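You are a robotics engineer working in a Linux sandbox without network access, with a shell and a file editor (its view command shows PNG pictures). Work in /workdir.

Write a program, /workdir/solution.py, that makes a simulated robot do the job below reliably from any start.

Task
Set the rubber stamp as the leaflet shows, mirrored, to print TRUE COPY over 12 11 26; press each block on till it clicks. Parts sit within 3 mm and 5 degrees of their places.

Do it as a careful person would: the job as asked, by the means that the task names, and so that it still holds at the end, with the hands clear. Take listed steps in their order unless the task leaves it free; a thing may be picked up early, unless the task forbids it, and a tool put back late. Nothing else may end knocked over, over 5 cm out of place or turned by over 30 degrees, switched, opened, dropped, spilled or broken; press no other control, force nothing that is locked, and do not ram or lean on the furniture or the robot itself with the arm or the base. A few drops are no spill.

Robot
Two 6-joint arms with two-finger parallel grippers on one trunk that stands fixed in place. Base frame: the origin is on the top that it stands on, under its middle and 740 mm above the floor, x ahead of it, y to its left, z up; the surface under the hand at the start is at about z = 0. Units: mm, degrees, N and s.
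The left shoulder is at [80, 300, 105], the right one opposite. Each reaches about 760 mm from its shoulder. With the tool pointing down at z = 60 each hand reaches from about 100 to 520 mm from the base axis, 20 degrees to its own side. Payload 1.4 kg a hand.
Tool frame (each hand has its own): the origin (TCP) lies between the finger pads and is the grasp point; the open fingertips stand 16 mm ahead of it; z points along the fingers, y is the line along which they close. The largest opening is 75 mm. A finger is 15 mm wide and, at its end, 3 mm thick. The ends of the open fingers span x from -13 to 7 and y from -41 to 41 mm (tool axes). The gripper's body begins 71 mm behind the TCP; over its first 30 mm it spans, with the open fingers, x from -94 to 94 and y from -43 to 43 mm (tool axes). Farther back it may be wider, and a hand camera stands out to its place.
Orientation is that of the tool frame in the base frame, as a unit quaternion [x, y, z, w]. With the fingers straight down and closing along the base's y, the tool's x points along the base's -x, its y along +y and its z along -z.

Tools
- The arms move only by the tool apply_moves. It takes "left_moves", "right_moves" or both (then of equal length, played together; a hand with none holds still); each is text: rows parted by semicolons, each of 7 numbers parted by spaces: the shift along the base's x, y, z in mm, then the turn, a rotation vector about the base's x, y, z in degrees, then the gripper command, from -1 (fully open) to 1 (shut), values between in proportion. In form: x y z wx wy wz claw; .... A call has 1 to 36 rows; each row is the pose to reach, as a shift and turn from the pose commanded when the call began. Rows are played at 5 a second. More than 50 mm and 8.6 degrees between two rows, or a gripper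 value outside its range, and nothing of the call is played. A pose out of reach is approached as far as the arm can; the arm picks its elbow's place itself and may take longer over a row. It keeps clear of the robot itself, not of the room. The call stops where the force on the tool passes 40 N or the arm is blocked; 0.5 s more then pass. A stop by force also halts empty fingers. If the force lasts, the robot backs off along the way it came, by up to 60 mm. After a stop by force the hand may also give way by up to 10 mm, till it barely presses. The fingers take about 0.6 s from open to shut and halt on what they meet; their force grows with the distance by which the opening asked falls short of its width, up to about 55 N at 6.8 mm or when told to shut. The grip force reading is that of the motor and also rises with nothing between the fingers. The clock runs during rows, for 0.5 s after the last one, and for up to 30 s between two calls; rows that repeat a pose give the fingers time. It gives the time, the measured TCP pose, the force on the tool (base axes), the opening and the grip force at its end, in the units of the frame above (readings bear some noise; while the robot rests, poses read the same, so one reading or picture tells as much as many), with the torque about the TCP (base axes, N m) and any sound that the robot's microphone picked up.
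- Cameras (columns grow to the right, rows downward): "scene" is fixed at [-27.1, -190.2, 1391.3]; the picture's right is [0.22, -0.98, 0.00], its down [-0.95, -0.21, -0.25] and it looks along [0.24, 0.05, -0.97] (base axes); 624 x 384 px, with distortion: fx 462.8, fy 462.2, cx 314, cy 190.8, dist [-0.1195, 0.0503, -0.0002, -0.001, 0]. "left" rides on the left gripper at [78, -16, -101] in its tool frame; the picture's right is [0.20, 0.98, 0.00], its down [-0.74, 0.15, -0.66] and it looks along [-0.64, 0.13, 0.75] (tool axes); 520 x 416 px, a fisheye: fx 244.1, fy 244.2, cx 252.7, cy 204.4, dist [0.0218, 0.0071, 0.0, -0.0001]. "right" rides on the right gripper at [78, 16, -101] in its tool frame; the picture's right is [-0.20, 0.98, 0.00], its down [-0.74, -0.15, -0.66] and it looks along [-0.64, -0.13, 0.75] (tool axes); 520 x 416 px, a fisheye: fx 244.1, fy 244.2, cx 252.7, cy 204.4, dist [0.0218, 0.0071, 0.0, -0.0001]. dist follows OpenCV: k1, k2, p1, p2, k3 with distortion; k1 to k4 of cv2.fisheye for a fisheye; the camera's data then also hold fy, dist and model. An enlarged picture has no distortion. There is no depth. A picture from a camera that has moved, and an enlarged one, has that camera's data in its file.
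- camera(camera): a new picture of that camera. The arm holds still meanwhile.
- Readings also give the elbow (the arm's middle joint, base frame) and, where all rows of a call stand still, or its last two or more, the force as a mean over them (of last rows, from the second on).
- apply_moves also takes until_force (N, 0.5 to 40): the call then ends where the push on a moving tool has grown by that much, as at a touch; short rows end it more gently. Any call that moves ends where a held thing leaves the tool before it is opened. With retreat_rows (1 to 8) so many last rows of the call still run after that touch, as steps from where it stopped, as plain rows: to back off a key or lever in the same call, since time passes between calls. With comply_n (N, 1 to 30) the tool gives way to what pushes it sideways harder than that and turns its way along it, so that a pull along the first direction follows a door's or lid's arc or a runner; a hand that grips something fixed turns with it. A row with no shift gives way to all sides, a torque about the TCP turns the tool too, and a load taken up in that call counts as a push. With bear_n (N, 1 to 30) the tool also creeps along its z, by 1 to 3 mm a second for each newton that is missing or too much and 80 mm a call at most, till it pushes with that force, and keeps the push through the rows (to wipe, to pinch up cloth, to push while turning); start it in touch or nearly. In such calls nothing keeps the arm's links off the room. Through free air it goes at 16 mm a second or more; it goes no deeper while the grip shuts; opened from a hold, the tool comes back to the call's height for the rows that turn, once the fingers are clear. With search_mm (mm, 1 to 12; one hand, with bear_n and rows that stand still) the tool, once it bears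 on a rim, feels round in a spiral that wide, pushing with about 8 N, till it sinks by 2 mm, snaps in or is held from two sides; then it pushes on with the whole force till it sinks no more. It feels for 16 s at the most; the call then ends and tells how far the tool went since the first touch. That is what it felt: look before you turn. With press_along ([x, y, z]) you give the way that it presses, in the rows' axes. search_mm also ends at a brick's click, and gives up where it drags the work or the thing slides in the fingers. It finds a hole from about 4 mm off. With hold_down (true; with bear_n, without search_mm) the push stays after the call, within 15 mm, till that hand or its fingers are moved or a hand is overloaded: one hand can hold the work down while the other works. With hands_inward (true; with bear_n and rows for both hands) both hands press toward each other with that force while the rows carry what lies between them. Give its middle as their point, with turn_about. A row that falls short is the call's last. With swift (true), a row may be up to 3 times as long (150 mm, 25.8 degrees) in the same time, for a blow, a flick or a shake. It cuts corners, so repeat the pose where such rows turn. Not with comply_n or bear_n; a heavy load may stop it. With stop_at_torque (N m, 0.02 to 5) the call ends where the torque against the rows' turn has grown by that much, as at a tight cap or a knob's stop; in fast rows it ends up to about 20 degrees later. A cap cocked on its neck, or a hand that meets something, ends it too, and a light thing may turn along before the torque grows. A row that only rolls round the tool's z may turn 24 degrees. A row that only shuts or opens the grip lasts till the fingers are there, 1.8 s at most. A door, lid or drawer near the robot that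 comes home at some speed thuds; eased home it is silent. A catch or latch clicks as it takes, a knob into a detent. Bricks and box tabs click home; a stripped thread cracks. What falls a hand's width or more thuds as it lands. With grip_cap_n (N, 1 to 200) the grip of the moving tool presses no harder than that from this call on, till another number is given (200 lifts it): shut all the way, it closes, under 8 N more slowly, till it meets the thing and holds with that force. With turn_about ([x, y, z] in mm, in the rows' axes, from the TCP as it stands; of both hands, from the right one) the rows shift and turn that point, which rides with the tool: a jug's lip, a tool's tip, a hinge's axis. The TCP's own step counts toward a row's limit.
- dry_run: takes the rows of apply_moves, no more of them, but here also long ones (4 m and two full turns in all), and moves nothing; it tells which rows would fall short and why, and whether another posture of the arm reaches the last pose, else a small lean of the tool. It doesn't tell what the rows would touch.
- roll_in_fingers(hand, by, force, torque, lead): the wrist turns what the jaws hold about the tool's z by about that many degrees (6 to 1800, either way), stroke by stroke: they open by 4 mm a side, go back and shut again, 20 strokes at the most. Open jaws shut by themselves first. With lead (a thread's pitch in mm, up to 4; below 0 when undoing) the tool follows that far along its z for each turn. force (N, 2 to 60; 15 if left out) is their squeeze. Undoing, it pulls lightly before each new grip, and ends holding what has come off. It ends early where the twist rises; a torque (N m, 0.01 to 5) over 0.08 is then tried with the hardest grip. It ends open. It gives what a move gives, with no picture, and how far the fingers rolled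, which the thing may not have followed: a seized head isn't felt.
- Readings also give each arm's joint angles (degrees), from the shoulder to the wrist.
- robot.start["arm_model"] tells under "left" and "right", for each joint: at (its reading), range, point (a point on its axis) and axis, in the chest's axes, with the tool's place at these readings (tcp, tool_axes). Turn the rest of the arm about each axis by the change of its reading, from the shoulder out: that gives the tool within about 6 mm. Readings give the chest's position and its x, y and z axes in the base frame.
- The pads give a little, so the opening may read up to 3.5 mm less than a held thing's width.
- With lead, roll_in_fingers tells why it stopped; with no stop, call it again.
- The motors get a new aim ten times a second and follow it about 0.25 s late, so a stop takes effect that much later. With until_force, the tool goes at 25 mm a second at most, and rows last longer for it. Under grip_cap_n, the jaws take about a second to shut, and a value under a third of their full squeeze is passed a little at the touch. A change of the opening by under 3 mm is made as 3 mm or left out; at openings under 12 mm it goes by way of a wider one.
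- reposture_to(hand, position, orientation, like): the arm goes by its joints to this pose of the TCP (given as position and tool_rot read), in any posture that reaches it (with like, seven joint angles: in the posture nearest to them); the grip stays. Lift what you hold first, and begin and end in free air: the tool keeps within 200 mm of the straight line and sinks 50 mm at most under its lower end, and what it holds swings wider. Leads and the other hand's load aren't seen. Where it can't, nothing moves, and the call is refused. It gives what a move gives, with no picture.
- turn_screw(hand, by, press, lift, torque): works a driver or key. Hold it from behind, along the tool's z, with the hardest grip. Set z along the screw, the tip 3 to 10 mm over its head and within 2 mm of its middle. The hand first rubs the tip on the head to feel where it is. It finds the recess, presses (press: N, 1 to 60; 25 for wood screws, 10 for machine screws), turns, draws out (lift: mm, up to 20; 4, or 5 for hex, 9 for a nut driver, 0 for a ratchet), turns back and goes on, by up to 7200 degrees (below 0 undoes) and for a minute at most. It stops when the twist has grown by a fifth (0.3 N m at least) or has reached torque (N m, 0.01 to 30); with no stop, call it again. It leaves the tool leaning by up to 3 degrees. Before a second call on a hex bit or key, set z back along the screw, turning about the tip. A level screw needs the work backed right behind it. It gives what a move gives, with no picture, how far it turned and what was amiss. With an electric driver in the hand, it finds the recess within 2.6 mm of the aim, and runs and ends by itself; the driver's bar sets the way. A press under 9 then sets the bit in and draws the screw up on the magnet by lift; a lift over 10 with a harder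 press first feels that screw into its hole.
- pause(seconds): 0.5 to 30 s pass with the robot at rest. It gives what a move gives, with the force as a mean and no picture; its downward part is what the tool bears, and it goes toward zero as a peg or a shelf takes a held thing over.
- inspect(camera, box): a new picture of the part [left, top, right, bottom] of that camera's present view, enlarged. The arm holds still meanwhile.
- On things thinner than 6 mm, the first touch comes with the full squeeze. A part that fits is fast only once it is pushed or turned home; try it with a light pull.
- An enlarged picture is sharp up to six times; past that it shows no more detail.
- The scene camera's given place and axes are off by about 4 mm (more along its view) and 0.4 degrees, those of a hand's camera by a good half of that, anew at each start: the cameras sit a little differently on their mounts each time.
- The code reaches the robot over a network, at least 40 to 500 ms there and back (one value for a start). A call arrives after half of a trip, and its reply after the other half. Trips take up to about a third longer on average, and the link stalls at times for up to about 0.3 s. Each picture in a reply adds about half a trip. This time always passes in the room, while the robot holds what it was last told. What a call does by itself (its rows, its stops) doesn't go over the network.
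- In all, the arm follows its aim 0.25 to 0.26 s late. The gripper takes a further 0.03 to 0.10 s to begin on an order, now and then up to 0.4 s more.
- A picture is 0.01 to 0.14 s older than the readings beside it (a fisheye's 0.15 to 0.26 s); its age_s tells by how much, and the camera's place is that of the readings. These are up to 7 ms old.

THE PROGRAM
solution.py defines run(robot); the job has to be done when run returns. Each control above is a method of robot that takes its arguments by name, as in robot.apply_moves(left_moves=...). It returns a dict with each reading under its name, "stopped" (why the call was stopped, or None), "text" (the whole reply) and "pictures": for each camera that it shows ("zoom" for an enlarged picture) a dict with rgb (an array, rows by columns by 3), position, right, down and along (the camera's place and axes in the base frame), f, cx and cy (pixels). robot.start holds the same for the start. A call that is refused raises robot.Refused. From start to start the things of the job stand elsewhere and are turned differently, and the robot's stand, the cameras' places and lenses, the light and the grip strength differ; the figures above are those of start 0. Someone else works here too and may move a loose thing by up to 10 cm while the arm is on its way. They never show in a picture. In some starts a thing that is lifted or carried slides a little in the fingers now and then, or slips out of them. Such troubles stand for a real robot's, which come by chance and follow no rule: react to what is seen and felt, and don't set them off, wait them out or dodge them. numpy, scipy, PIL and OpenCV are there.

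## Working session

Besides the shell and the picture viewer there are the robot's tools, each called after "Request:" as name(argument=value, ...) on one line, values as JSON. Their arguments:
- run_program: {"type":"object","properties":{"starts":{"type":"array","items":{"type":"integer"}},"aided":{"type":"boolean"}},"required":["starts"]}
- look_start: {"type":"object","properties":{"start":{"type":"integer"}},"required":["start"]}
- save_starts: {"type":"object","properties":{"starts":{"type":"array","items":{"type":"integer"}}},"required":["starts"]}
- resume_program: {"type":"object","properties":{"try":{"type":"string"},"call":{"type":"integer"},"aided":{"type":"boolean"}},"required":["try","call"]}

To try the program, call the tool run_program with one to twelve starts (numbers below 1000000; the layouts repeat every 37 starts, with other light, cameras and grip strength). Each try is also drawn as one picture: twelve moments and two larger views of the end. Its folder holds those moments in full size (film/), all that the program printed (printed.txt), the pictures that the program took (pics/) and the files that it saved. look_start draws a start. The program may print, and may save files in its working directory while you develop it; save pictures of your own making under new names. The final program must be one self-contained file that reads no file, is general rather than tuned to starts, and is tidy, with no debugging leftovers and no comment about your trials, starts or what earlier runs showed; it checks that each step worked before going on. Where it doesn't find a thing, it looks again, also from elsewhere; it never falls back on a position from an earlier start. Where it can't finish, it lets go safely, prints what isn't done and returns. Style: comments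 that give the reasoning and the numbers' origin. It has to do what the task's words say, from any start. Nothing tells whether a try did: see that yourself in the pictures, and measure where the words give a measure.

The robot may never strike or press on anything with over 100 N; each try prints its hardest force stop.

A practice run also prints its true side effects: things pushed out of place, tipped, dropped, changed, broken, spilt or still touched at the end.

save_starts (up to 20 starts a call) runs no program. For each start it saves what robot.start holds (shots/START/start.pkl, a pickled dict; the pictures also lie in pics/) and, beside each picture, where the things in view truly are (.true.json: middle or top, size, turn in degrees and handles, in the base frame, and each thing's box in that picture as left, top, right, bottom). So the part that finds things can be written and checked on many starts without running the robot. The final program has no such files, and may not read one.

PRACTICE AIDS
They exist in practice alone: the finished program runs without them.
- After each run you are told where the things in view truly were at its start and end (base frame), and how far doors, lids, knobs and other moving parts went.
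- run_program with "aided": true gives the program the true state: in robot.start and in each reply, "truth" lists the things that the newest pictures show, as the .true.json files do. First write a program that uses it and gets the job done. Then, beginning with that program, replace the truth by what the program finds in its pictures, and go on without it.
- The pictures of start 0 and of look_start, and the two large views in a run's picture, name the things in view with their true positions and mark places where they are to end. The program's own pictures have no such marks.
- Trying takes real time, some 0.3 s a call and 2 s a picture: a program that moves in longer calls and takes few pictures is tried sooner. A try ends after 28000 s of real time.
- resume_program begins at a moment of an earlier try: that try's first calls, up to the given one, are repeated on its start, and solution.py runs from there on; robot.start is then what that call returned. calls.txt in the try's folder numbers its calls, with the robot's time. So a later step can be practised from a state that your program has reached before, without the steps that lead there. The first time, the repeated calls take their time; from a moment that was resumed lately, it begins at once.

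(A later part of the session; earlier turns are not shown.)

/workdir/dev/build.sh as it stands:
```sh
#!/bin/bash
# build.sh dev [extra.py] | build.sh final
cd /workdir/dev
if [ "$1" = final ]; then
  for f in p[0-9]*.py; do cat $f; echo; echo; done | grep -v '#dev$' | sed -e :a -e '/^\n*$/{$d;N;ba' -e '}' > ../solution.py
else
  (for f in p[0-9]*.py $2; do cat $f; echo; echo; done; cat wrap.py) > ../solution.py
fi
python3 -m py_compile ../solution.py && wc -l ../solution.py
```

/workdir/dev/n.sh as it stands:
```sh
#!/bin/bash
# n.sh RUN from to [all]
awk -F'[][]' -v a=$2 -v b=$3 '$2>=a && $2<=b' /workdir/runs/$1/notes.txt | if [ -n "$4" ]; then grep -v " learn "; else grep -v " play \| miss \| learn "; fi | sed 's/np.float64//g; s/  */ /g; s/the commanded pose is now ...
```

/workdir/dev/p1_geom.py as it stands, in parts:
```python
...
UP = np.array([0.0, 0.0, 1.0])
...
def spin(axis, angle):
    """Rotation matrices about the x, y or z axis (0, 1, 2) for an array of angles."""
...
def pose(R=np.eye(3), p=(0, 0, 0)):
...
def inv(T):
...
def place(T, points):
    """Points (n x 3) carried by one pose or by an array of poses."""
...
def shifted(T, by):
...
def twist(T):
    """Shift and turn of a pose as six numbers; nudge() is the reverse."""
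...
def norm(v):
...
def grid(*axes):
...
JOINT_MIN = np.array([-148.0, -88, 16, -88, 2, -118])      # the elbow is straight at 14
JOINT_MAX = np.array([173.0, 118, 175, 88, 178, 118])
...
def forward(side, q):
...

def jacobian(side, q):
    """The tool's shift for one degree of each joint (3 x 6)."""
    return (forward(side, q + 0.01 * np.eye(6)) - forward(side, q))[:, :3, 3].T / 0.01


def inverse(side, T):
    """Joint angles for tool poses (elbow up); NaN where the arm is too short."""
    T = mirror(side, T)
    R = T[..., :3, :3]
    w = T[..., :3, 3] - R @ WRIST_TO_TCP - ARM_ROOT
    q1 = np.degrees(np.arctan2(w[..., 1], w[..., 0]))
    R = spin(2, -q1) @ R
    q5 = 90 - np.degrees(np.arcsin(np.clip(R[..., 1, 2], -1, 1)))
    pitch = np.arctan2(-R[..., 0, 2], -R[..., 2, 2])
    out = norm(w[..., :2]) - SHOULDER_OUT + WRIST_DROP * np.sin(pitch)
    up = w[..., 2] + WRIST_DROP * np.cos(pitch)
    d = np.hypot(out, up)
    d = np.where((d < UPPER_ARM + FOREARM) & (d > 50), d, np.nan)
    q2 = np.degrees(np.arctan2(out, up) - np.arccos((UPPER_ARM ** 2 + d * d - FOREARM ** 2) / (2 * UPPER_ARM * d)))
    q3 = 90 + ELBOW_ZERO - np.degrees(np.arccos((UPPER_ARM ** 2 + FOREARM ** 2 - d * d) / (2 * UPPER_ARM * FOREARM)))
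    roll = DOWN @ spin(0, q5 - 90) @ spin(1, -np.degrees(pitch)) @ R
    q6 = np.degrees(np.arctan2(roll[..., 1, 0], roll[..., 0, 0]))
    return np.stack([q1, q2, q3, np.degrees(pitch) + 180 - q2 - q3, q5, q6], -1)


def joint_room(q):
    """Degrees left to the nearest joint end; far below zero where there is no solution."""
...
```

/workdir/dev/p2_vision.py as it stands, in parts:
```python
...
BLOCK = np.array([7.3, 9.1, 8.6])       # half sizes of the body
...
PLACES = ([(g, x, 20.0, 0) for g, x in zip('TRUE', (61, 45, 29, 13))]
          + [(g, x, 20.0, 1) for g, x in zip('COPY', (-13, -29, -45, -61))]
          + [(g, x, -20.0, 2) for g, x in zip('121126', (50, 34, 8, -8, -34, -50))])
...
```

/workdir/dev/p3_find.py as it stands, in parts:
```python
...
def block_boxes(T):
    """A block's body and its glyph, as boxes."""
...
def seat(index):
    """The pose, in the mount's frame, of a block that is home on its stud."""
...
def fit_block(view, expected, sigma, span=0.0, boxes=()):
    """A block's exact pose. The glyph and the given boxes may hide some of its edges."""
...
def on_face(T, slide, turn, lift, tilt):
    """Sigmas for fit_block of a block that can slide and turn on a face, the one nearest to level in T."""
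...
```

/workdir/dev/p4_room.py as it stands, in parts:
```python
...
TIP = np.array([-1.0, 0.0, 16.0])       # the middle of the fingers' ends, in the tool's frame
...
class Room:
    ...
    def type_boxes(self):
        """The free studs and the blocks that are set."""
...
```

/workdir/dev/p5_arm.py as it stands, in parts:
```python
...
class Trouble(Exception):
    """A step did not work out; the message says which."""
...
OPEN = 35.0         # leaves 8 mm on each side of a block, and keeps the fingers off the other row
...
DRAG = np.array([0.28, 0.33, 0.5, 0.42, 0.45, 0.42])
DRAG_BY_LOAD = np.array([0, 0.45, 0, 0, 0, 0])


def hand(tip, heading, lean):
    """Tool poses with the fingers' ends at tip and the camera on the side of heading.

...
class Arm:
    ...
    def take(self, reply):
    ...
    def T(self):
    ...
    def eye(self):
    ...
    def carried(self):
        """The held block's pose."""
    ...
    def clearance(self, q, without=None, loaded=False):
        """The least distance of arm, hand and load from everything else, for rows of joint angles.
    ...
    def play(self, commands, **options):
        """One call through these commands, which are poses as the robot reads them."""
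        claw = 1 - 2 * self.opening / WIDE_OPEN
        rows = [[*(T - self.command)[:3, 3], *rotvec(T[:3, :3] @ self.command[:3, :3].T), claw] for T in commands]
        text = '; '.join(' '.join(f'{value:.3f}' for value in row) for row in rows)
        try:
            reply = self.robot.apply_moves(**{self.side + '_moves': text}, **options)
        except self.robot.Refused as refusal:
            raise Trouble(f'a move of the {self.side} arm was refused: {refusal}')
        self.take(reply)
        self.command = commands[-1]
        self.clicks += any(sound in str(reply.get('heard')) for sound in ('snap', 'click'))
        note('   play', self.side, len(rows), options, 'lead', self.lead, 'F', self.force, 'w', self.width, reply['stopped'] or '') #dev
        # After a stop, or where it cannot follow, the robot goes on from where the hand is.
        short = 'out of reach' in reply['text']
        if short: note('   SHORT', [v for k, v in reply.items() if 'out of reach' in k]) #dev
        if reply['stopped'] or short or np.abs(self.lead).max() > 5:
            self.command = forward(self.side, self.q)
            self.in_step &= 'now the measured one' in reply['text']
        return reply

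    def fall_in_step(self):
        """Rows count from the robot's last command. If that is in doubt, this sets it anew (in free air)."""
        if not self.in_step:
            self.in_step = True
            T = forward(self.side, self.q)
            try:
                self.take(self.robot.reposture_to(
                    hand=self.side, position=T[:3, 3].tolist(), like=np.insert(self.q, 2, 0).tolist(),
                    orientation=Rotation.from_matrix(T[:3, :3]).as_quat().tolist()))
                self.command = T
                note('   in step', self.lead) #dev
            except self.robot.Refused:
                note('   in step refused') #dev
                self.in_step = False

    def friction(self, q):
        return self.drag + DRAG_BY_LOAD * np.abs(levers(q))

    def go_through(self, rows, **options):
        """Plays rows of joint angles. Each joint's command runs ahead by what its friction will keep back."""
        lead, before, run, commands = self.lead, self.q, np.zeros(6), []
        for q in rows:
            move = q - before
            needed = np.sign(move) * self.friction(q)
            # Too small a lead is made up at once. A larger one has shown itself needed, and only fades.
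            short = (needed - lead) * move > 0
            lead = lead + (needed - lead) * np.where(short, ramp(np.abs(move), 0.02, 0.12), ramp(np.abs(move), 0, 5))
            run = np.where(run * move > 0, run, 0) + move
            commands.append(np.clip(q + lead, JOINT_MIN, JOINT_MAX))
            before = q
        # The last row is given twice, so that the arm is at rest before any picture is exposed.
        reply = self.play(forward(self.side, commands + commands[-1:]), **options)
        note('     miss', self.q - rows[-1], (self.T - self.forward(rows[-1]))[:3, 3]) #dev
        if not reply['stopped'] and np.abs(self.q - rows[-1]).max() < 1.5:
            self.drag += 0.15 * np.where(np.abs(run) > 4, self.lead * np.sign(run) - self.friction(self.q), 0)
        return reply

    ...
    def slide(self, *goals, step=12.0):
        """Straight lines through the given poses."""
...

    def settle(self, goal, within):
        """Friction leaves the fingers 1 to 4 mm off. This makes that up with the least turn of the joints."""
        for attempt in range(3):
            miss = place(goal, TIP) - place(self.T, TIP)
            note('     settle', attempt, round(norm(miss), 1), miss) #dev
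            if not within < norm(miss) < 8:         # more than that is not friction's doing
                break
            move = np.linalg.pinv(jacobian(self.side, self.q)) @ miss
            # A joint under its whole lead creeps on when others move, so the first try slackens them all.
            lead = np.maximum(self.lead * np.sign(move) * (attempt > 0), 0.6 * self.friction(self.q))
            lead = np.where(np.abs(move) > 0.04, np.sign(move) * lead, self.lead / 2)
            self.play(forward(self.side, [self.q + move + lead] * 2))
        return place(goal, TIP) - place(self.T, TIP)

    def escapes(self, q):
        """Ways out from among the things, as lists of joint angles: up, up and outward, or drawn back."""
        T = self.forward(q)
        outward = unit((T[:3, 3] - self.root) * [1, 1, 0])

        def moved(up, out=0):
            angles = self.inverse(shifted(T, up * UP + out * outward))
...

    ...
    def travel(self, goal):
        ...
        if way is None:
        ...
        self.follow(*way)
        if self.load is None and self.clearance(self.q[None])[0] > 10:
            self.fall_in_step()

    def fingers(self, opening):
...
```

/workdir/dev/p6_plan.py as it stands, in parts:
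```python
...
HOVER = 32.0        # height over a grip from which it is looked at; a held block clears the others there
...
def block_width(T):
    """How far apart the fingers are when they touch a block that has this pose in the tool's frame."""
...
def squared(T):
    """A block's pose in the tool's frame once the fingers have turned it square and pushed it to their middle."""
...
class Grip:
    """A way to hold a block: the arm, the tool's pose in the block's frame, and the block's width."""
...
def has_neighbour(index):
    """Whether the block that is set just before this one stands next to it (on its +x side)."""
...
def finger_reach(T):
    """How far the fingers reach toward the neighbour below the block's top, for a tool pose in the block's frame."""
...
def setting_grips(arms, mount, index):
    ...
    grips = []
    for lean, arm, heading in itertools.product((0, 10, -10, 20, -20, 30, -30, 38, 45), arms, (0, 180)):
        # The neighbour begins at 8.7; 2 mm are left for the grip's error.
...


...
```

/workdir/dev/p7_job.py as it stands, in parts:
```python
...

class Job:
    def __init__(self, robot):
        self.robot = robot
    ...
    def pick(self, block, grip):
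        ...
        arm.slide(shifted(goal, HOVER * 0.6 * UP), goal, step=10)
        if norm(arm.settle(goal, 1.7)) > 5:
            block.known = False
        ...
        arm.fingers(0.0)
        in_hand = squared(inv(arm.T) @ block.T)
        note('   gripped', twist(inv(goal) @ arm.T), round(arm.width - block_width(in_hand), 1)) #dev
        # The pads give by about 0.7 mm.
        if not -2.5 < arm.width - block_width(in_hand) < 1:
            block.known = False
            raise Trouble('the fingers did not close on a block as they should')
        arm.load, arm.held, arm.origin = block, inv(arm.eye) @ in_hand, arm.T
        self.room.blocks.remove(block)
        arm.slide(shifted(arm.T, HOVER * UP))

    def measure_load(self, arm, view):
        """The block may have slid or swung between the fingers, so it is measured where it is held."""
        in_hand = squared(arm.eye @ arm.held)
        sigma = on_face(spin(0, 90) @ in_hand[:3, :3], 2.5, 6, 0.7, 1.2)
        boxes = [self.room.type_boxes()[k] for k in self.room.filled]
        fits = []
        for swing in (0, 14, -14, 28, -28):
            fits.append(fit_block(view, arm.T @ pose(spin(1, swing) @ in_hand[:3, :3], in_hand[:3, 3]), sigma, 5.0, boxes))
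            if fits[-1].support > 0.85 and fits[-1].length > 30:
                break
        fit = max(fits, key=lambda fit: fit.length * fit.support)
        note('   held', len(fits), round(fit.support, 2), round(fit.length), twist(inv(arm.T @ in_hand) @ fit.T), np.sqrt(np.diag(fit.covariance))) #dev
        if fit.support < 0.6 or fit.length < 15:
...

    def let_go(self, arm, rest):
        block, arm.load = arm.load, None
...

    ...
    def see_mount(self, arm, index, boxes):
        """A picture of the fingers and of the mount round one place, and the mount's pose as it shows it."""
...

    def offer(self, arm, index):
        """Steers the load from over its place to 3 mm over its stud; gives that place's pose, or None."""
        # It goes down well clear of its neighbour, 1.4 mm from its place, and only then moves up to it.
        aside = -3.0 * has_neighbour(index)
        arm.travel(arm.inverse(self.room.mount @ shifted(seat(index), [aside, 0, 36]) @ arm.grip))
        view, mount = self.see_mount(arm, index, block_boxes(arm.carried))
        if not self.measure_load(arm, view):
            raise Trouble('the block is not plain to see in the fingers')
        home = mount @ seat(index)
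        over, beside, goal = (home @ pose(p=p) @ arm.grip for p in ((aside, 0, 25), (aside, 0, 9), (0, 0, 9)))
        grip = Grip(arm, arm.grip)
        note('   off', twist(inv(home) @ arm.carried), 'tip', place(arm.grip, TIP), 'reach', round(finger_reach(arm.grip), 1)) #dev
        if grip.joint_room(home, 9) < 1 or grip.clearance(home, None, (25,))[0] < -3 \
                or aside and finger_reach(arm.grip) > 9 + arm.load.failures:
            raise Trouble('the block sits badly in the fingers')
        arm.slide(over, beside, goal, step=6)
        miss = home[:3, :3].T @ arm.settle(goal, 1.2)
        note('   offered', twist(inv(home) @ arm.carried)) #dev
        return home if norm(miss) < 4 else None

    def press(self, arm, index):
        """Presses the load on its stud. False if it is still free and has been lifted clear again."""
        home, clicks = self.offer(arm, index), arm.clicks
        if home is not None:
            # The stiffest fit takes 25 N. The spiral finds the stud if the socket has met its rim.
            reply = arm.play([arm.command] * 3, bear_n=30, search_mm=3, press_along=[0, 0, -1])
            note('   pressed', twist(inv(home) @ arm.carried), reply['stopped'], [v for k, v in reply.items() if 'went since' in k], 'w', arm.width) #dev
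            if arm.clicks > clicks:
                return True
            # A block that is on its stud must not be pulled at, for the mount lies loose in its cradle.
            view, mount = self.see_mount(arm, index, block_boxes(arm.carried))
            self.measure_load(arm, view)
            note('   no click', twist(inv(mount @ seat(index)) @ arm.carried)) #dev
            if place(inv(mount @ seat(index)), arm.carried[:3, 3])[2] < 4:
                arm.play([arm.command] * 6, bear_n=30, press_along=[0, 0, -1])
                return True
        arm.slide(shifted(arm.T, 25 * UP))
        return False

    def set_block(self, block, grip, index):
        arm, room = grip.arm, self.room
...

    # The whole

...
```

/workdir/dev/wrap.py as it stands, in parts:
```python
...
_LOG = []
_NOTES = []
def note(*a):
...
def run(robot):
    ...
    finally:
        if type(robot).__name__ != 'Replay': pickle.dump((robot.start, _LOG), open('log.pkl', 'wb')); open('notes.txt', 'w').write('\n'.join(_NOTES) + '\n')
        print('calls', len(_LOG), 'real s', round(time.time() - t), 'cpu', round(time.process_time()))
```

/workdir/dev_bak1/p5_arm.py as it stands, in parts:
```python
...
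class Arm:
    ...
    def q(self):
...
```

```bash
cd /workdir/dev; cp -r /workdir/dev /workdir/dev_bak2; cat > /tmp/ed.py <<'E'
def sub(f,a,b,n=1):
    s=open(f).read(); assert s.count(a)>=1,(f,a); assert n!=1 or s.count(a)==1,(f,a,s.count(a)); open(f,'w').write(s.replace(a,b))
def between(f,a,b,new):
    s=open(f).read(); i=s.index(a); j=s.index(b,i) if b else len(s); open(f,'w').write(s[:i]+new+s[j:])
E
cp /tmp/ed.py ed.py; cat > /tmp/a.py <<'E'
exec(open('ed.py').read())
between('p1_geom.py','def jacobian','def inverse','''def jacobian(side, q, point=(0, 0, 0)):
    """The shift of a point of the tool for one degree of each joint (3 x 6)."""
    return (place(forward(side, q + 0.01 * np.eye(6)), point) - place(forward(side, q), point)).T / 0.01


''')
f='p5_arm.py'
sub(f,'''DRAG_BY_LOAD = np.array([0, 0.45, 0, 0, 0, 0])
''','''DRAG_BY_LOAD = np.array([0, 0.45, 0, 0, 0, 0])
# The joints act as springs of 80 and 10 N m to the radian (force readings against lag); here in N mm a degree.
STIFFNESS = 1000 * np.radians([80, 80, 80, 10, 10, 10])
SHOULDER, WRIST = np.array([0, 1, 0, 0, 0, 0]), np.array([0, 0, 0, 1, 1, 0])
''')
between(f,'        self.take(reply)\n        self.command = commands[-1]','    def fall_in_step','''        self.command = commands[-1]
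        self.clicks += any(sound in str(reply.get('heard')) for sound in ('snap', 'click'))
        for arm in (self, self.other):
            arm.take(reply)
            # After a stop both arms go on from where they are; one that could not follow, from near there.
            if reply['stopped'] or arm.side + ' hand out of reach' in reply['text']:
                arm.command = forward(arm.side, arm.q)
                arm.in_step &= 'now the measured one' in reply['text']
        note('   play', self.side, len(rows), options, 'lead', self.lead, 'F', self.force, 'w', self.width, reply['stopped'] or '') #dev
        if 'out of reach' in reply['text']: note('   SHORT', [v for k, v in reply.items() if 'out of reach' in k]) #dev
        return reply

    def ease(self, *commands):
        """Takes the command through these joint angles and lets the arm come to rest."""
        corners = [self.q + self.lead, *commands]
        rows = [row for a, b in zip(corners, corners[1:]) for row in np.linspace(a, b, int(np.abs(b - a).sum() / 4) + 2)[1:]]
        stopped = self.play(forward(self.side, np.clip(rows + rows[-1:], JOINT_MIN, JOINT_MAX)))['stopped']
        if stopped:
            raise Trouble(f'the {self.side} arm stopped: {stopped}')

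''')
between(f,'    def settle','    def escapes','''    def settle(self, point, aim, within, joints=1):
        """Friction leaves the hand 1 to 4 mm off. This brings a point of it nearer to an aim (x, y and maybe z).

        joints: ones for those that may turn.
        """
        for attempt in range(4):
            miss = aim - place(self.T, point)[:len(aim)]
            note('     settle', attempt, round(norm(miss), 1), miss) #dev
            if not within < norm(miss) < 8 or attempt == 3:     # more than 8 mm is not friction's doing
                return norm(miss)
            move = np.linalg.pinv(jacobian(self.side, self.q, point)[:len(aim)] * joints) @ miss
            # A joint under its whole lead creeps on when others move, so the first try slackens them all.
            lead = np.maximum(self.lead * np.sign(move) * (attempt > 0), 0.6 * self.friction(self.q))
            self.ease(self.q + move + np.where(np.abs(move) > 0.04, np.sign(move) * lead, self.lead / 3))

    def dip(self, depth):
        """Lowers or raises the hand by the shoulder alone, while friction holds the other joints still.

        The shoulder is as high as the mount, so there this moves the fingers straight down or up.
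        """
        turn = -depth / jacobian(self.side, self.q, TIP)[2, 1]
        self.ease(*(self.q + SHOULDER * (share * turn + np.sign(turn) * self.friction(self.q)) for share in (0.5, 1)))

    def bear(self, point, force):
        """Presses straight down at a point of the tool: each joint is led by just the torque that this takes."""
        self.ease(self.q - np.degrees(force * jacobian(self.side, self.q, point)[2]) / STIFFNESS)

''')
sub(f,"if self.load is None and self.clearance(self.q[None])[0] > 10:","if not self.in_step and self.clearance(self.q[None], loaded=self.load is not None)[0] > 5:")
between(f,'        if not self.in_step:\n            self.in_step = True','    def friction','''        T = forward(self.side, self.q)
        try:
            self.take(self.robot.reposture_to(
                hand=self.side, position=T[:3, 3].tolist(), like=np.insert(self.q, 2, 0).tolist(),
                orientation=Rotation.from_matrix(T[:3, :3]).as_quat().tolist()))
        except self.robot.Refused:
            note('   in step refused') #dev
            return      # it is tried again after the next travel
        self.command, self.in_step = T, True
        note('   in step', self.lead) #dev

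''')
sub(f,'''        if not reply['stopped'] and np.abs(self.q - rows[-1]).max() < 1.5:
            self.drag += 0.15 * np.where(np.abs(run) > 4, self.lead * np.sign(run) - self.friction(self.q), 0)''','''        if self.in_step and not reply['stopped'] and np.abs(self.q - rows[-1]).max() < 1.5:
            self.drag += 0.15 * np.where(np.abs(run) > 4, self.lead * np.sign(run) - self.friction(self.q), 0)''')
sub('p6_plan.py','(0, 10, -10, 20, -20, 30, -30, 38, 45)','(0, 10, 20, -10, 30, -20, 38, 45, -30)')
f='p7_job.py'
sub(f,"if norm(arm.settle(goal, 1.7)) > 5:","if arm.settle(TIP, place(goal, TIP), 1.7) > 5:")
between(f,"        in_hand = squared(inv(arm.T) @ block.T)","        arm.load, arm.held, arm.origin",'''        in_hand = squared(inv(arm.T) @ block.T)
        note('   gripped', twist(inv(goal) @ arm.T), round(arm.width - block_width(in_hand), 1)) #dev
        if not block_width(in_hand) - 2.5 < arm.width < grip.width + 0.5:      # the pads give by about 1 mm
            block.known = False
            raise Trouble('the fingers did not close on a block as they should')
        if arm.width > block_width(in_hand) + 0.5:      # taken askew, it has stayed so
            in_hand[:3, :3] = (inv(arm.T) @ block.T)[:3, :3]
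''')
between(f,"    def measure_load","    def let_go",'''    def measure_load(self, arm, view):
        """The block may have slid between the fingers, so it is measured where it is held. Gives the fit or None."""
        in_hand = squared(arm.eye @ arm.held)
        boxes = [self.room.type_boxes()[k] for k in self.room.filled]
        fit = fit_block(view, arm.T @ in_hand, on_face(spin(0, 90) @ in_hand[:3, :3], 2, 3, 0.7, 1.2), 5.0, boxes)
        note('   held', round(fit.support, 2), round(fit.length), twist(inv(arm.T @ in_hand) @ fit.T), np.sqrt(np.diag(fit.covariance))) #dev
        if fit.support < 0.6 or fit.length < 12 or arm.width > block_width(in_hand) + 0.5:
            return None
        arm.held = inv(arm.T @ arm.eye) @ fit.T
        return fit

''')
between(f,"    def offer","    # The whole",'''    def offer(self, arm, index):
        """Steers the load from over its place to 4 mm over its stud. Gives that place's pose and the doubt about it."""
        # It goes down well clear of its neighbour, 1.4 mm from its place, and only then moves up to it.
        aside = -4.0 * has_neighbour(index)
        arm.travel(arm.inverse(self.room.mount @ shifted(seat(index), [aside, 0, 36]) @ arm.grip))
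        view, mount = self.see_mount(arm, index, block_boxes(arm.carried))
        before = arm.carried #dev
        fit = self.measure_load(arm, view)
        if fit is None:
            raise Trouble('the block is not plain to see in the fingers')
        home = mount @ seat(index)
        grip = Grip(arm, arm.grip)
        note('   off', twist(inv(home) @ arm.carried), 'tip', place(arm.grip, TIP), 'reach', round(finger_reach(arm.grip), 1)) #dev
        self.info = dict(index=index, side=arm.side, eye=place(inv(arm.carried), view.eye), prior=twist(inv(arm.carried) @ before), cov=fit.covariance, call=len(_LOG)) #dev
        if grip.joint_room(home, 9) < 1 or grip.clearance(home, None, (25,))[0] < -3 \\
                or aside and finger_reach(arm.grip) > 9 + arm.load.failures:
            raise Trouble('the block sits badly in the fingers')
        arm.slide(*(home @ pose(p=p) @ arm.grip for p in ((aside, 0, 25), (aside, 0, 11), (aside / 5, 0, 10))), step=6)
        return home, fit.covariance[:2, :2] + np.eye(2)

    def peck(self, arm, home, aim):
        """Sets the load down lightly at an aim in its place's frame; gives where it has come to rest."""
        foot = place(inv(arm.grip), -BLOCK[2] * UP)
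        arm.settle(foot, place(home, [*aim, -BLOCK[2]])[:2], 0.4, WRIST)
        above = place(inv(home) @ arm.T, foot) + BLOCK[2] * UP
        arm.dip(above[2] + 1)
        note('   peck', aim, above, place(inv(home) @ arm.T, foot) + BLOCK[2] * UP, arm.force) #dev
        self.info.setdefault('pecks', []).append((aim, above, place(inv(home) @ arm.T, foot) + BLOCK[2] * UP, twist(inv(home) @ arm.carried))) #dev
        return np.r_[above[:2], place(inv(home) @ arm.T, foot)[2] + BLOCK[2]]

    def press(self, arm, point):
        """Presses harder and harder till there is a click, and eases off again."""
        clicks, touching = arm.clicks, arm.q
        # The stiffest fit takes 25 N, friction keeps back 3 to 5, and the robot stops at 40.
        for force in (14, 26, 34, 36):
            arm.bear(point, force)
            note('   bear', force, arm.force, place(arm.T, point) - place(arm.forward(touching), point)) #dev
            if arm.clicks > clicks:
                break
        arm.ease(touching)
        return arm.clicks > clicks

    def fit_on(self, arm, index):
        """Feels for the stud and presses the load on it. False if the load is still free and lifted clear."""
        home, doubt = self.offer(arm, index)
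        spots = grid(np.arange(-5, 5.1, 0.5), np.arange(-4, 4.1, 0.5))
        chance = (1 + (spots @ np.linalg.inv(doubt) * spots).sum(1) / 6) ** -4
        for _ in range(12):
            aim = spots[np.argmax(catch(spots[:, None] - spots) @ chance)]
            *at, height = self.peck(arm, home, aim)
            if height > 14:
                break
            if height < 5 and self.press(arm, inv(arm.grip)[:3, 3]):
                return True
            chance *= 1 - catch(spots - at)
            arm.dip(place(inv(home), arm.carried[:3, 3])[2] - 10.5)
        arm.slide(shifted(arm.T, 25 * UP))
        return False

    def set_block(self, block, grip, index):
        arm, room = grip.arm, self.room
        self.pick(block, grip)
        if not any(self.fit_on(arm, index) for _ in range(2)):
            raise Trouble('a block did not go on its stud')
        self.info['seated'] = twist(inv(room.mount @ seat(index)) @ arm.carried) #dev
        arm.load = None
        room.filled.add(index)
        arm.fingers(OPEN)
        arm.slide(shifted(arm.T, HOVER * UP))
        others = [room.type_boxes()[k] for k in room.filled - {index}]
        view, mount = self.see_mount(arm, index, [])
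        fit = fit_block(view, mount @ seat(index), (0.7, 0.7, 3, 2, 2, 2), 4.0, others)
        note('SET', index, block.glyph, grip.arm.side, grip.heading, grip.lean, 'pecks', len(self.info['pecks']), round(fit.support, 2), round(fit.length), twist(inv(mount @ seat(index)) @ fit.T)) #dev
        _SETS.append(dict(self.info, lean=grip.lean, heading=grip.heading)) #dev

''')
sub(f,'''class Job:
''','''def catch(offset):
    """How likely the socket is to slip over its stud from so far off: it does from about 1 mm."""
    return 0.9 * np.exp(-(np.abs(offset) ** 3).sum(-1))


class Job:
''')
sub('wrap.py',"_NOTES = []","_NOTES = []; _SETS = []")
sub('wrap.py',"open('log.pkl', 'wb'));","open('log.pkl', 'wb')); pickle.dump(_SETS, open('sets.pkl', 'wb'));")
E
python3 - < /tmp/a.py
cat > exp_peck.py <<'E'
_advance=Job.advance
def advance(self):
    for b in self.room.blocks:
        if b.glyph: b.glyph=PLACES[len(self.room.filled)][0]
    self.searches=max(self.searches,10) if len(self.room.blocks)>7 else self.searches
    if len(self.room.filled)>=5 or len(_LOG)>700: raise KeyError('enough')
    _advance(self)
Job.advance=advance
def read_glyph(view,T): return PLACES[len(JOB[0].room.filled)][0],T
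JOB=[]
_init=Job.__init__
def init(self,robot): _init(self,robot); JOB.append(self)
Job.__init__=init
_offer=Job.offer
def offer(self,arm,index):
    home,doubt=_offer(self,arm,index)
    if index==0 and not getattr(self,'mapped',0):
        self.mapped=1
        for aim in grid(np.arange(-3,3.1,1),np.arange(-2,2.1,1)):
            self.peck(arm,home,aim)
            arm.dip(place(inv(home), arm.carried[:3, 3])[2] - 10.5)
    return home,doubt
Job.offer=offer
E
./build.sh dev exp_peck.py
```

```text
2016 ../solution.py
```

Request:
run_program(starts=[0,3,5,21])

```text
start 0: the program ran to its end; ended at 366 s after 258 calls; force stops 1, the hardest at 63 N; side effects: vr stamp type3 is still touched; picture: runs/018_start0/film.png
truly, at the start (base frame, mm): letter t block middle [208.0, -40.0, 7.0], turned 112.0 degrees; letter r block middle [172.0, -115.0, 7.0], turned 178.0 degrees; letter u block middle [95.0, 25.0, 7.0], turned -85.0 degrees; letter e block middle [322.0, -429.0, 7.0], turned -53.0 degrees; letter c block middle [452.0, 74.0, 7.0], turned 176.0 degrees; letter o block middle [400.0, 30.0, 7.0], turned -119.0 degrees; letter p block middle [420.0, -42.0, 7.0], turned -179.0 degrees; letter y block middle [351.0, -199.0, 7.0], turned -111.0 degrees; figure one block middle [215.0, -364.0, 7.0], turned 7.0 degrees; figure two block middle [278.0, 139.0, 7.0], turned -166.0 degrees; figure one block middle [154.0, -238.0, 7.0], turned 32.0 degrees; figure one block middle [496.0, -113.0, 7.0], turned 75.0 degrees; figure two block middle [325.0, 125.0, 7.0], turned -55.0 degrees; figure six block middle [297.0, 207.0, 7.0], turned -173.0 degrees; stamp mount middle [314.0, -49.0, 51.0], turned -81.0 degrees; leaflet middle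 [640.0, -40.0, 133.0], turned -87.0 degrees
truly, at the end (base frame, mm): letter t block middle [208.0, -40.0, 7.0], turned 112.0 degrees; letter r block middle [172.0, -115.0, 7.0], turned 178.0 degrees; letter u block middle [95.0, 25.0, 7.0], turned -85.0 degrees; letter e block middle [255.0, -306.0, 240.0], turned 180.0 degrees; letter c block middle [452.0, 74.0, 7.0], turned 176.0 degrees; letter o block middle [400.0, 30.0, 7.0], turned -119.0 degrees; letter p block middle [420.0, -42.0, 7.0], turned -179.0 degrees; letter y block middle [351.0, -199.0, 7.0], turned -111.0 degrees; figure one block middle [215.0, -364.0, 7.0], turned 7.0 degrees; figure two block middle [278.0, 139.0, 7.0], turned -166.0 degrees; figure one block middle [154.0, -238.0, 7.0], turned 32.0 degrees; figure one block middle [496.0, -113.0, 7.0], turned 75.0 degrees; figure two block middle [325.0, 125.0, 7.0], turned -55.0 degrees; figure six block middle [297.0, 207.0, 7.0], turned -173.0 degrees; stamp mount middle [308.0, -57.0, 59.0], turned -74.0 degrees
Not done: a pose is out of the right arm's reach 0
calls 258 real s 542 cpu 7

start 3: the program ran to its end; ended at 1097 s after 801 calls; force stops 0; side effects: none; picture: runs/018_start3/film.png
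truly, at the start (base frame, mm): letter t block middle [197.0, -175.0, 7.0], turned -149.0 degrees; letter r block middle [433.0, 195.0, 7.0], turned -36.0 degrees; letter u block middle [386.0, 416.0, 7.0], turned -30.0 degrees; letter e block middle [442.0, -168.0, 7.0], turned -163.0 degrees; letter c block middle [413.0, 115.0, 7.0], turned -41.0 degrees; letter o block middle [177.0, 377.0, 7.0], turned 127.0 degrees; letter p block middle [437.0, 64.0, 7.0], turned -154.0 degrees; letter y block middle [480.0, 480.0, 7.0], turned 150.0 degrees; figure one block middle [240.0, 281.0, 7.0], turned 135.0 degrees; figure two block middle [175.0, 151.0, 7.0], turned -22.0 degrees; figure one block middle [348.0, 328.0, 7.0], turned 49.0 degrees; figure one block middle [342.0, -228.0, 7.0], turned 131.0 degrees; figure two block middle [219.0, 110.0, 7.0], turned 83.0 degrees; figure six block middle [326.0, 481.0, 7.0], turned -128.0 degrees; stamp mount middle [326.0, 134.0, 51.0], turned -97.0 degrees; leaflet middle [619.0, 104.0, 133.0], turned -104.0 degrees
truly, at the end (base frame, mm): letter t block middle [197.0, -175.0, 7.0], turned -149.0 degrees; letter r block middle [433.0, 195.0, 7.0], turned -36.0 degrees; letter u block middle [386.0, 416.0, 7.0], turned -30.0 degrees; letter e block middle [442.0, -168.0, 7.0], turned -163.0 degrees; letter c block middle [413.0, 115.0, 7.0], turned -41.0 degrees; letter o block middle [177.0, 377.0, 7.0], turned 127.0 degrees; letter p block middle [437.0, 64.0, 7.0], turned -154.0 degrees; letter y block middle [480.0, 480.0, 7.0], turned 150.0 degrees; figure one block middle [240.0, 281.0, 7.0], turned 135.0 degrees; figure two block middle [175.0, 151.0, 7.0], turned -22.0 degrees; figure one block middle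 [348.0, 328.0, 7.0], turned 49.0 degrees; figure one block middle [341.0, -233.0, 9.0], turned 109.0 degrees; figure two block middle [219.0, 110.0, 7.0], turned 83.0 degrees; figure six block middle [326.0, 481.0, 7.0], turned -128.0 degrees; stamp mount middle [325.0, 133.0, 51.0], turned -97.0 degrees; leaflet middle [619.0, 104.0, 133.0], turned -104.0 degrees
Traceback (most recent call last):
  File "solution.py", line 2012, in run
    try: _run(Recorder(robot))
         ~~~~^^^^^^^^^^^^^^^^^
  File "solution.py", line 1951, in run
    job.work()
    ~~~~~~~~^^
  File "solution.py", line 1937, in work
    self.advance()
    ~~~~~~~~~~~~^^
  File "solution.py", line 1963, in advance
    if len(self.room.filled)>=5 or len(_LOG)>700: raise KeyError('enough')
                                                  ^^^^^^^^^^^^^^^^^^^^^^^^
KeyError: 'enough'

calls 801 real s 1888 cpu 12

start 5: the program ran to its end; ended at 481 s after 318 calls; force stops 0; side effects: none; picture: runs/018_start5/film.png
truly, at the start (base frame, mm): letter t block middle [378.0, -201.0, 7.0], turned -124.0 degrees; letter r block middle [433.0, 35.0, 7.0], turned 170.0 degrees; letter u block middle [242.0, 91.0, 7.0], turned -96.0 degrees; letter e block middle [555.0, 27.0, 7.0], turned -44.0 degrees; letter c block middle [410.0, -136.0, 7.0], turned 86.0 degrees; letter o block middle [557.0, -217.0, 7.0], turned -112.0 degrees; letter p block middle [450.0, 98.0, 7.0], turned 133.0 degrees; letter y block middle [373.0, 61.0, 7.0], turned 172.0 degrees; figure one block middle [628.0, -218.0, 7.0], turned 18.0 degrees; figure two block middle [284.0, -42.0, 7.0], turned 87.0 degrees; figure one block middle [571.0, 82.0, 7.0], turned -179.0 degrees; figure one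 block middle [497.0, 62.0, 7.0], turned 120.0 degrees; figure two block middle [311.0, -159.0, 7.0], turned -74.0 degrees; figure six block middle [369.0, -86.0, 7.0], turned -55.0 degrees; stamp mount middle [515.0, -71.0, 51.0], turned -10.0 degrees; leaflet middle [643.0, 223.0, 133.0], turned -3.0 degrees
truly, at the end (base frame, mm): letter t block middle [378.0, -201.0, 7.0], turned -124.0 degrees; letter r block middle [433.0, 35.0, 7.0], turned 170.0 degrees; letter u block middle [242.0, 91.0, 7.0], turned -96.0 degrees; letter e block middle [555.0, 27.0, 7.0], turned -44.0 degrees; letter c block middle [410.0, -136.0, 7.0], turned 86.0 degrees; letter o block middle [412.0, -277.0, 9.0], turned 75.0 degrees; letter p block middle [450.0, 98.0, 7.0], turned 133.0 degrees; letter y block middle [373.0, 61.0, 7.0], turned 172.0 degrees; figure one block middle [628.0, -218.0, 7.0], turned 18.0 degrees; figure two block middle [284.0, -42.0, 7.0], turned 87.0 degrees; figure one block middle [571.0, 82.0, 7.0], turned -179.0 degrees; figure one block middle [497.0, 62.0, 7.0], turned 120.0 degrees; figure two block middle [311.0, -159.0, 7.0], turned -74.0 degrees; figure six block middle [369.0, -86.0, 7.0], turned -55.0 degrees; stamp mount middle [514.0, -71.0, 51.0], turned -10.0 degrees; leaflet middle [643.0, 223.0, 133.0], turned -3.0 degrees
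Not done: a move of the right arm was refused: row 1 steps farther than a row can; nothing moved 0
calls 310 real s 768 cpu 11

start 21: the program ran to its end; ended at 971 s after 694 calls; force stops 1, the hardest at 56 N; side effects: vr stamp mount tipped; picture: runs/018_start21/film.png
truly, at the start (base frame, mm): letter t block middle [187.0, -250.0, 7.0], turned -155.0 degrees; letter r block middle [287.0, 115.0, 7.0], turned -58.0 degrees; letter e block middle [300.0, -258.0, 7.0], turned 92.0 degrees; letter c block middle [475.0, -82.0, 7.0], turned 34.0 degrees; letter o block middle [176.0, 6.0, 7.0], turned -62.0 degrees; letter p block middle [194.0, -83.0, 7.0], turned 114.0 degrees; letter y block middle [403.0, 94.0, 7.0], turned 145.0 degrees; figure one block middle [418.0, -36.0, 7.0], turned 75.0 degrees; figure two block middle [170.0, 84.0, 7.0], turned -16.0 degrees; figure one block middle [408.0, -144.0, 7.0], turned 155.0 degrees; figure one block middle [100.0, 8.0, 7.0], turned -160.0 degrees; figure two block middle [530.0, 231.0, 7.0], turned -177.0 degrees; figure six block middle [458.0, 88.0, 7.0], turned -101.0 degrees; stamp mount middle [302.0, -23.0, 51.0], turned -101.0 degrees; leaflet middle [632.0, -102.0, 133.0], turned -100.0 degrees
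truly, at the end (base frame, mm): 
Not done: the fingers did not get down round a block 0
calls 694 real s 1552 cpu 22
```

```bash
cd /workdir/dev; ./n.sh 018_start0 40 258 | grep -v settle | cut -c1-150 | head -90
```

```text
[40] gripped [-0.15 0.82 -0.21 -0.3 0.21 0.04] -0.9
[43] held 1.0 28 [-0.39 0. 0.46 0.11 -0.71 -0.02] [1.31 0.7 0.54 0.7 2.36 1.18]
[45] down [-0.36 1.37 0.53] up [ 0.48 -0. 0.88]
[49] resting 1.49 1.0 0.86 95 0.0
[49] look right [ 313.13 -434.7 10.77] up [0.01 0.01 1. ]
[51] confirm 0.99 109 0.0 [-1.11 -0.52 -1.06 -0.14 -0.38 -0.59]
[53] gripped [ 0.96 0.3 1.82 -0.05 -0.06 0.44] -1.2
[56] mount 0.81 175 [-0.82 -2.13 0.49 -0.15 0.63 0.23] [0.13 0.09 0.39 0.33 0.33 0.12]
[56] held 1.0 38 [ 0.2 0.17 0.32 -0.08 6.4 0.19] [0.82 0.19 1.06 1. 0.68 0.89]
[56] off [-1.33 0.62 35.17 -0.39 6.24 -0.03] tip [-1.13 -0.17 -0.62] reach 9.6
[61] peck [-3. -2.] [-2.89 -1.82 10.14] [-2.99 -2.08 6.67] [-4.2 -2.4 3.5]
[65] peck [-3. -1.] [-2.85 -1.06 7.91] [-2.64 -0.95 6.62] [-1.6 -0.6 3.7]
[69] peck [-3. 0.] [-3.37 0.2 7.41] [-3.66 -0.13 6.4 ] [-1.9 -1.3 3.8]
[72] peck [-3. 1.] [-2.96 1.37 7.38] [-2.78 1.06 6.2 ] [-2. -0.6 4.8]
[75] peck [-3. 2.] [-2.73 1.85 8.14] [-2.41 1.77 6.16] [-2.1 -2.3 3.5]
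[80] peck [-2. -2.] [-2.59 -1.8 7.44] [-2.55 -0.6 6.29] [-1.8 -1.8 3.2]
[83] peck [-2. -1.] [-2.26 -0.68 7.91] [-2.92 -0.3 6.43] [-1.9 -1.6 4.4]
[87] peck [-2. 0.] [-2.08 -0.11 7.12] [-2.44 -0.36 6.32] [-2.1 -2. 4. ]
[92] peck [-2. 1.] [-3.1 1.71 7.18] [-3.03 1.45 6.28] [-1.8 -1.8 2.9]
[96] peck [-2. 2.] [-2.22 2.13 7.15] [-2.15 1.87 6.24] [-1.5 -1.9 3.4]
[101] peck [-1. -2.] [-1.62 -1.47 7.59] [-1.99 -0.69 6.4 ] [-2.1 -1.6 4.3]
[106] peck [-1. -1.] [-1.76 -1.17 7.48] [-2.33 -1.12 6.4 ] [-1.8 -1.9 3.7]
[109] peck [-1. 0.] [-0.89 0.15 7.54] [-0.55 -0.59 3.02] [-1.9 -1.6 1.8]
[112] peck [-1. 1.] [-1.22 0.91 8.01] [-0.87 0.06 2.97] [-1.3 -1.7 1.9]
[115] peck [-1. 2.] [-0.88 1.97 8.28] [-0.05 0.63 2.81] [-2.4 -0.3 2. ]
[119] peck [ 0. -2.] [ 0.13 -2.09 8.13] [-0.22 -2.08 7.08] [-2.5 -2. 4.4]
[123] peck [ 0. -1.] [-0.32 -1.21 8.41] [-0.69 -0.34 2.84] [-1.8 -1.4 1.9]
[128] peck [0. 0.] [-0.14 -0.32 6.74] [-0.16 -0.43 2.56] [-2.2 -1.4 2.6]
[132] peck [0. 1.] [-0.26 0.69 7.23] [-0.02 -0.01 2.49] [-1.8 -0.9 3.6]
[135] peck [0. 2.] [-0.05 1.7 7.18] [-0.48 1.89 6.31] [-0.1 -0.8 3.7]
[140] peck [ 1. -2.] [ 1.12 -2.99 8.77] [ 0.62 -2.37 7.38] [-1. -1.6 4.3]
[145] peck [ 1. -1.] [ 0.91 -1.36 7.92] [ 0.09 -1.03 2.26] [-1.3 -1.7 2.3]
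[148] peck [1. 0.] [ 0.7 -0.04 7.27] [ 0.24 -0.34 2.45] [-0.8 -0.2 2.6]
[152] peck [1. 1.] [0.81 0.74 8.03] [0.27 0.69 5.92] [-1.5 -1.7 1.5]
[157] peck [1. 2.] [0.73 1.86 8.54] [0.5 2.06 6.09] [-1.4 -2.2 3.6]
[162] peck [ 2. -2.] [ 1.89 -1.27 8.12] [ 1.14 -0.59 2.49] [-1.5 -0.8 2.7]
[167] peck [ 2. -1.] [ 1.58 -1.81 7.42] [ 0.69 -1.38 2.45] [-1.3 -1.4 0.9]
[170] peck [2. 0.] [1.6 0.18 9.55] [ 1.88 -0.29 2.19] [-3.2 -3.2 0.8]
[175] peck [2. 1.] [1.84 1.1 7.62] [1.65 1.13 5.66] [-1.5 -1.1 4.2]
[178] peck [2. 2.] [1.74 1.72 6.71] [1.31 1.15 5.59] [-2.7 -1.4 2.7]
[183] peck [ 3. -2.] [ 2.87 -1.56 7.7 ] [ 2.06 -1.57 6.62] [-1.9 -1.1 3.3]
[186] peck [ 3. -1.] [ 3.09 -0.83 7.55] [ 1.95 -1.34 6.61] [-1.4 -3.4 4. ]
[190] peck [3. 0.] [ 2.71 -0.12 7.52] [ 2.73 -0.4 6.65] [-3. -1.5 3.4]
[194] peck [3. 1.] [2.65 0.87 7.5 ] [2.17 0.91 6.37] [-2.4 -0.7 3.8]
[199] peck [3. 2.] [2.54 2.12 8.02] [2.1 2.57 6.73] [1.4 1. 4.7]
[204] peck [0. 0.] [-0.02 0.42 10. ] [0.81 0.34 5.52] [-2.4 -1.4 2.6]
[209] peck [ 0.5 -0.5] [ 0.77 -1.1 9.33] [ 0.82 -0.98 2.73] [-1. 0.1 2.1]
[210] bear 14 [-1.9 -0.7 12.3] [ 0.85 -0.06 -1.79]
[211] bear 26 [-1.1 0.2 23.1] [ 0.54 -0.86 -4.59]
[212] bear 34 [-1.6 -0.4 29.3] [ 0.19 -2.3 -9.94]
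[213] bear 36 [-2.4 -1.4 34.5] [ 0.43 -2.28 -10.88]
[218] peck [-1. 0.] [-1.21 -0.24 8.42] [-0.82 -0.27 5.33] [-1.8 -2.1 3.9]
[222] peck [1.5 0.5] [1.23 0.62 6.44] [0.85 0.46 4.85] [-1.9 -1.8 2.6]
[223] bear 14 [ 0.9 1.1 13.7] [ 1.44 -0.27 -1.54]
[224] bear 26 [-0.6 0.7 22.9] [ 1.86 -0.78 -3.42]
[225] bear 34 [ 0.9 2.4 29.9] [ 0.8 -1.77 -8.95]
[226] bear 36 [-0.7 0.3 33.8] [ 0.81 -1.17 -9.91]
[232] peck [-1. 1.] [-1.19 3. 8.32] [-1.24 2.81 4.71] [-1.5 -1.3 3.3]
[233] bear 14 [-0.6 -0.5 13.4] [ 0.95 -0.66 -1.35]
[234] bear 26 [-1.4 1.6 25. ] [ 1.59 -0.98 -3.73]
[235] bear 34 [-0.9 1.8 31.5] [ 0.5 -1.49 -8.86]
[236] bear 36 [-1.1 1.9 33.6] [ 0.41 -1.18 -9.9 ]
[242] peck [-1. 1.] [-1.03 2.33 6.81] [-1.23 2.28 4.53] [-0.6 -0.6 2.2]
[243] bear 14 [-0.4 0.7 14.2] [ 0.87 0.09 -1.39]
[244] bear 26 [ 0.3 2.4 25.8] [ 0.27 -0.95 -4.59]
[245] bear 34 [-0.4 2.1 32.2] [ 0.1 -1.04 -8.86]
[246] bear 36 [-0.9 1.3 32.6] [ 0.34 -0.79 -9.68]
[252] peck [-0.5 -1. ] [ 0.11 -0.95 8.57] [ 0.26 -1.09 4.7 ] [-2. -0.9 2.6]
[253] bear 14 [ 1.7 2.1 14.1] [ 1.62 -0.5 -1.22]
[254] bear 26 [-1.3 1.1 25.8] [ 1.32 -0.43 -3.73]
[255] bear 34 [ 0.4 2.7 30.2] [ 0.33 -1.21 -8.44]
[256] TROUBLE the right arm stopped: stopped in row 1 (right hand): the force on the tool passed its limit at 63 N (the readings are from after the st
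[256] TROUBLE a pose is out of the right arm's reach
[256] TROUBLE a pose is out of the right arm's reach
[256] TROUBLE a pose is out of the right arm's reach
[256] TROUBLE a pose is out of the right arm's reach
[256] TROUBLE a pose is out of the right arm's reach
[256] TROUBLE a pose is out of the right arm's reach
[256] TROUBLE a pose is out of the right arm's reach
[256] TROUBLE a pose is out of the right arm's reach
[256] TROUBLE a pose is out of the right arm's reach
[256] TROUBLE a pose is out of the right arm's reach
[256] TROUBLE a pose is out of the right arm's reach
[256] TROUBLE a pose is out of the right arm's reach
[256] TROUBLE a pose is out of the right arm's reach
[256] TROUBLE a pose is out of the right arm's reach
```

```bash
cd /workdir/dev; grep -c HEARD ../runs/018_*/notes.txt; grep HEARD ../runs/018_*/notes.txt | head -20; ls ../runs/018_start0/film; grep -B3 -A2 HEARD ../runs/015_start9/notes.txt | cut -c1-200 | head -40; ./n.sh 018_start0 209 218 a | cut -c1-170
```

```text
../runs/018_start0/notes.txt:0
../runs/018_start21/notes.txt:0
../runs/018_start3/notes.txt:0
../runs/018_start5/notes.txt:0
00_0s.png
01_22s.png
02_50s.png
03_70s.png
04_95s.png
05_118s.png
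06_151s.png
07_179s.png
08_221s.png
09_261s.png
10_322s.png
11_366s.png
[188]    learn right [-1.21  0.23 -1.1  -0.29 -0.22  0.23] 4.0
[188]    held 1 0.95 45 [ 0.28 -0.36 -0.52  0.15 -0.35 -0.03] [0.73 0.22 1.13 0.98 0.59 0.82]
[188]    no click [ 1.13 -0.66  2.95  0.91 -0.42 -0.89]
[189]    HEARD snap
[189]    play right 6 {'bear_n': 30, 'press_along': [0, 0, -1]} lead [-1.55  3.96 -4.83  4.95 -0.5  -1.29] F [-2.   0.9 24. ] w 17.4 
[190]    play right 3 {'grip_cap_n': 35.0} lead [-1.87  3.79 -6.23  6.53 -1.09 -1.3 ] F [ 0.4 -0.3  1.6] w 35.4 stopped in row 1 (right hand): the force on the tool passed its limit at 83 N (the readi
--
[543]    learn right [-1.02  0.43 -0.24  0.5   0.01  0.14] 3.3
[543]    held 5 0.88 16 [-0.64 -0.32  0.52 -0.01 -0.74 -0.16] [2.12 0.28 1.58 1.02 5.45 1.12]
[543]    no click [-0.53 -0.38  2.09  1.27 -0.19 -0.86]
[544]    HEARD snap
[544]    play right 6 {'bear_n': 30, 'press_along': [0, 0, -1]} lead [-0.28  2.95 -4.96  5.21  0.41 -1.52] F [-1.4 -2.6 24.8] w 17.7 
[545]    play right 3 {'grip_cap_n': 35.0} lead [-0.06 -0.08 -0.69  1.9  -0.12  0.  ] F [-2.7 -1.8 22.9] w 34.8 
--
[559]    learn right [-1.66 -0.01 -0.68 -0.36  0.33  0.12] 5.4
[559]    held 5 0.81 20 [  3.54  -0.44  -3.51   0.07 -23.23  -0.22] [2.3  0.25 1.25 0.92 5.52 1.14]
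[559]    no click [  5.15  -0.68   0.41   1.89 -23.31  -1.44]
[560]    HEARD snap
[560]    play right 6 {'bear_n': 30, 'press_along': [0, 0, -1]} lead [-0.71  1.83 -4.4   4.6  -1.23 -1.73] F [-2.  -3.3 24.2] w 17.4 
[561]    play right 3 {'grip_cap_n': 35.0} lead [-0.5   1.87 -5.69  6.17 -1.44 -1.73] F [1.5 0.8 1. ] w 31.3 stopped in row 1 (right hand): the force on the tool passed its limit at 55 N (the readings
--
[591]    play right 2 {} lead [-0.22 -0.55  0.37  0.21  0.23 -0.24] F [1.  1.1 0.4] w 17.1 
[591]      settle 1 1.1 [0.09 0.76 0.76]
[591]    offered [ 0.71 -0.29  8.24 -0.42 -0.3   0.01]
[592]    HEARD snap
[592]    play right 3 {'bear_n': 30, 'search_mm': 3, 'press_along': [0, 0, -1]} lead [-0.3   1.29 -2.99  3.42 -0.38 -0.74] F [-1.3  0.4 -1.1] w 17.1 stopped in row 3 (right hand): it sank and bears ag
[592]    pressed [ 2.58 -1.06  3.11  1.32 -0.09 -0.43] stopped in row 3 (right hand): it sank and bears again, or is held from two sides; the commanded pose is now the measured one [[-0.3, -2.9, -5.0]
--
[611]    learn right [-0.93 -0.56 -0.2  -0.15  0.52 -0.24] 3.4
[611]    held 3 1.0 30 [-0.16  0.05  0.37 -0.01 -3.06  0.03] [1.18 0.46 1.86 1.07 0.74 0.85]
[611]    no click [-1.4   0.21  1.92  0.16 -3.33 -0.38]
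[612]    HEARD snap
[612]    play right 6 {'bear_n': 30, 'press_along': [0, 0, -1]} lead [-0.68  0.11 -4.23  4.78 -0.05 -0.89] F [-0.8 -4.  25.4] w 17.1 
[613]    play right 3 {'grip_cap_n': 35.0} lead [-0.46  0.4  -3.93  4.19  0.04 -0.79] F [ 0.5  0.7 -0.5] w 35.1 
[209] play right 3 {} lead [ 0.01 1.29 -0.08 0.17 -0. 0.1 ] F [-1. 0.1 2.1] w 17.3 
[209] peck [ 0.5 -0.5] [ 0.77 -1.1 9.33] [ 0.82 -0.98 2.73] [-1. 0.1 2.1]
[210] play right 4 {} lead [-0.03 3.09 2.1 -1.88 2.43 0.38] F [-1.9 -0.7 12.3] w 17.3 
[210] bear 14 [-1.9 -0.7 12.3] [ 0.85 -0.06 -1.79]
[211] play right 4 {} lead [-0.02 5.92 3.73 -3.76 4.59 0.79] F [-1.1 0.2 23.1] w 17.3 
[211] bear 26 [-1.1 0.2 23.1] [ 0.54 -0.86 -4.59]
[212] play right 3 {} lead [ 0.01 7.2 5.1 -5.39 5.81 1.29] F [-1.6 -0.4 29.3] w 17.3 
[212] bear 34 [-1.6 -0.4 29.3] [ 0.19 -2.3 -9.94]
[213] play right 2 {} lead [-0.1 8.26 5.58 -6.61 6.07 1.16] F [-2.4 -1.4 34.5] w 17.3 
[213] bear 36 [-2.4 -1.4 34.5] [ 0.43 -2.28 -10.88]
[214] play right 9 {} lead [-0.01 -0.09 0.03 -0.18 -0.4 -0. ] F [-0.1 0. 1.7] w 17.3 
[215] play right 3 {} lead [-0.14 -0.98 0.15 0.04 -0.09 -0.09] F [1.6 1.8 1.1] w 17.3 
[215] settle 0 2.5 [-0.08 2.49]
[216] play right 2 {} lead [-0.03 -0.35 -0.04 -0.26 -0.55 -0.03] F [-1.1 -0.1 0.6] w 17.3 
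[216] settle 1 1.0 [-0.41 0.9 ]
[217] play right 2 {} lead [ 0.08 -0.12 -0.02 -0.11 -0.34 0.09] F [-0.1 -0.2 -0.9] w 17.3 
[217] settle 2 0.3 [ 0.25 -0.1 ]
[218] play right 3 {} lead [-0. 1.76 -0.07 0.04 -0.1 -0.11] F [-1.8 -2.1 3.9] w 17.3 
[218] peck [-1. 0.] [-1.21 -0.24 8.42] [-0.82 -0.27 5.33] [-1.8 -2.1 3.9]
```

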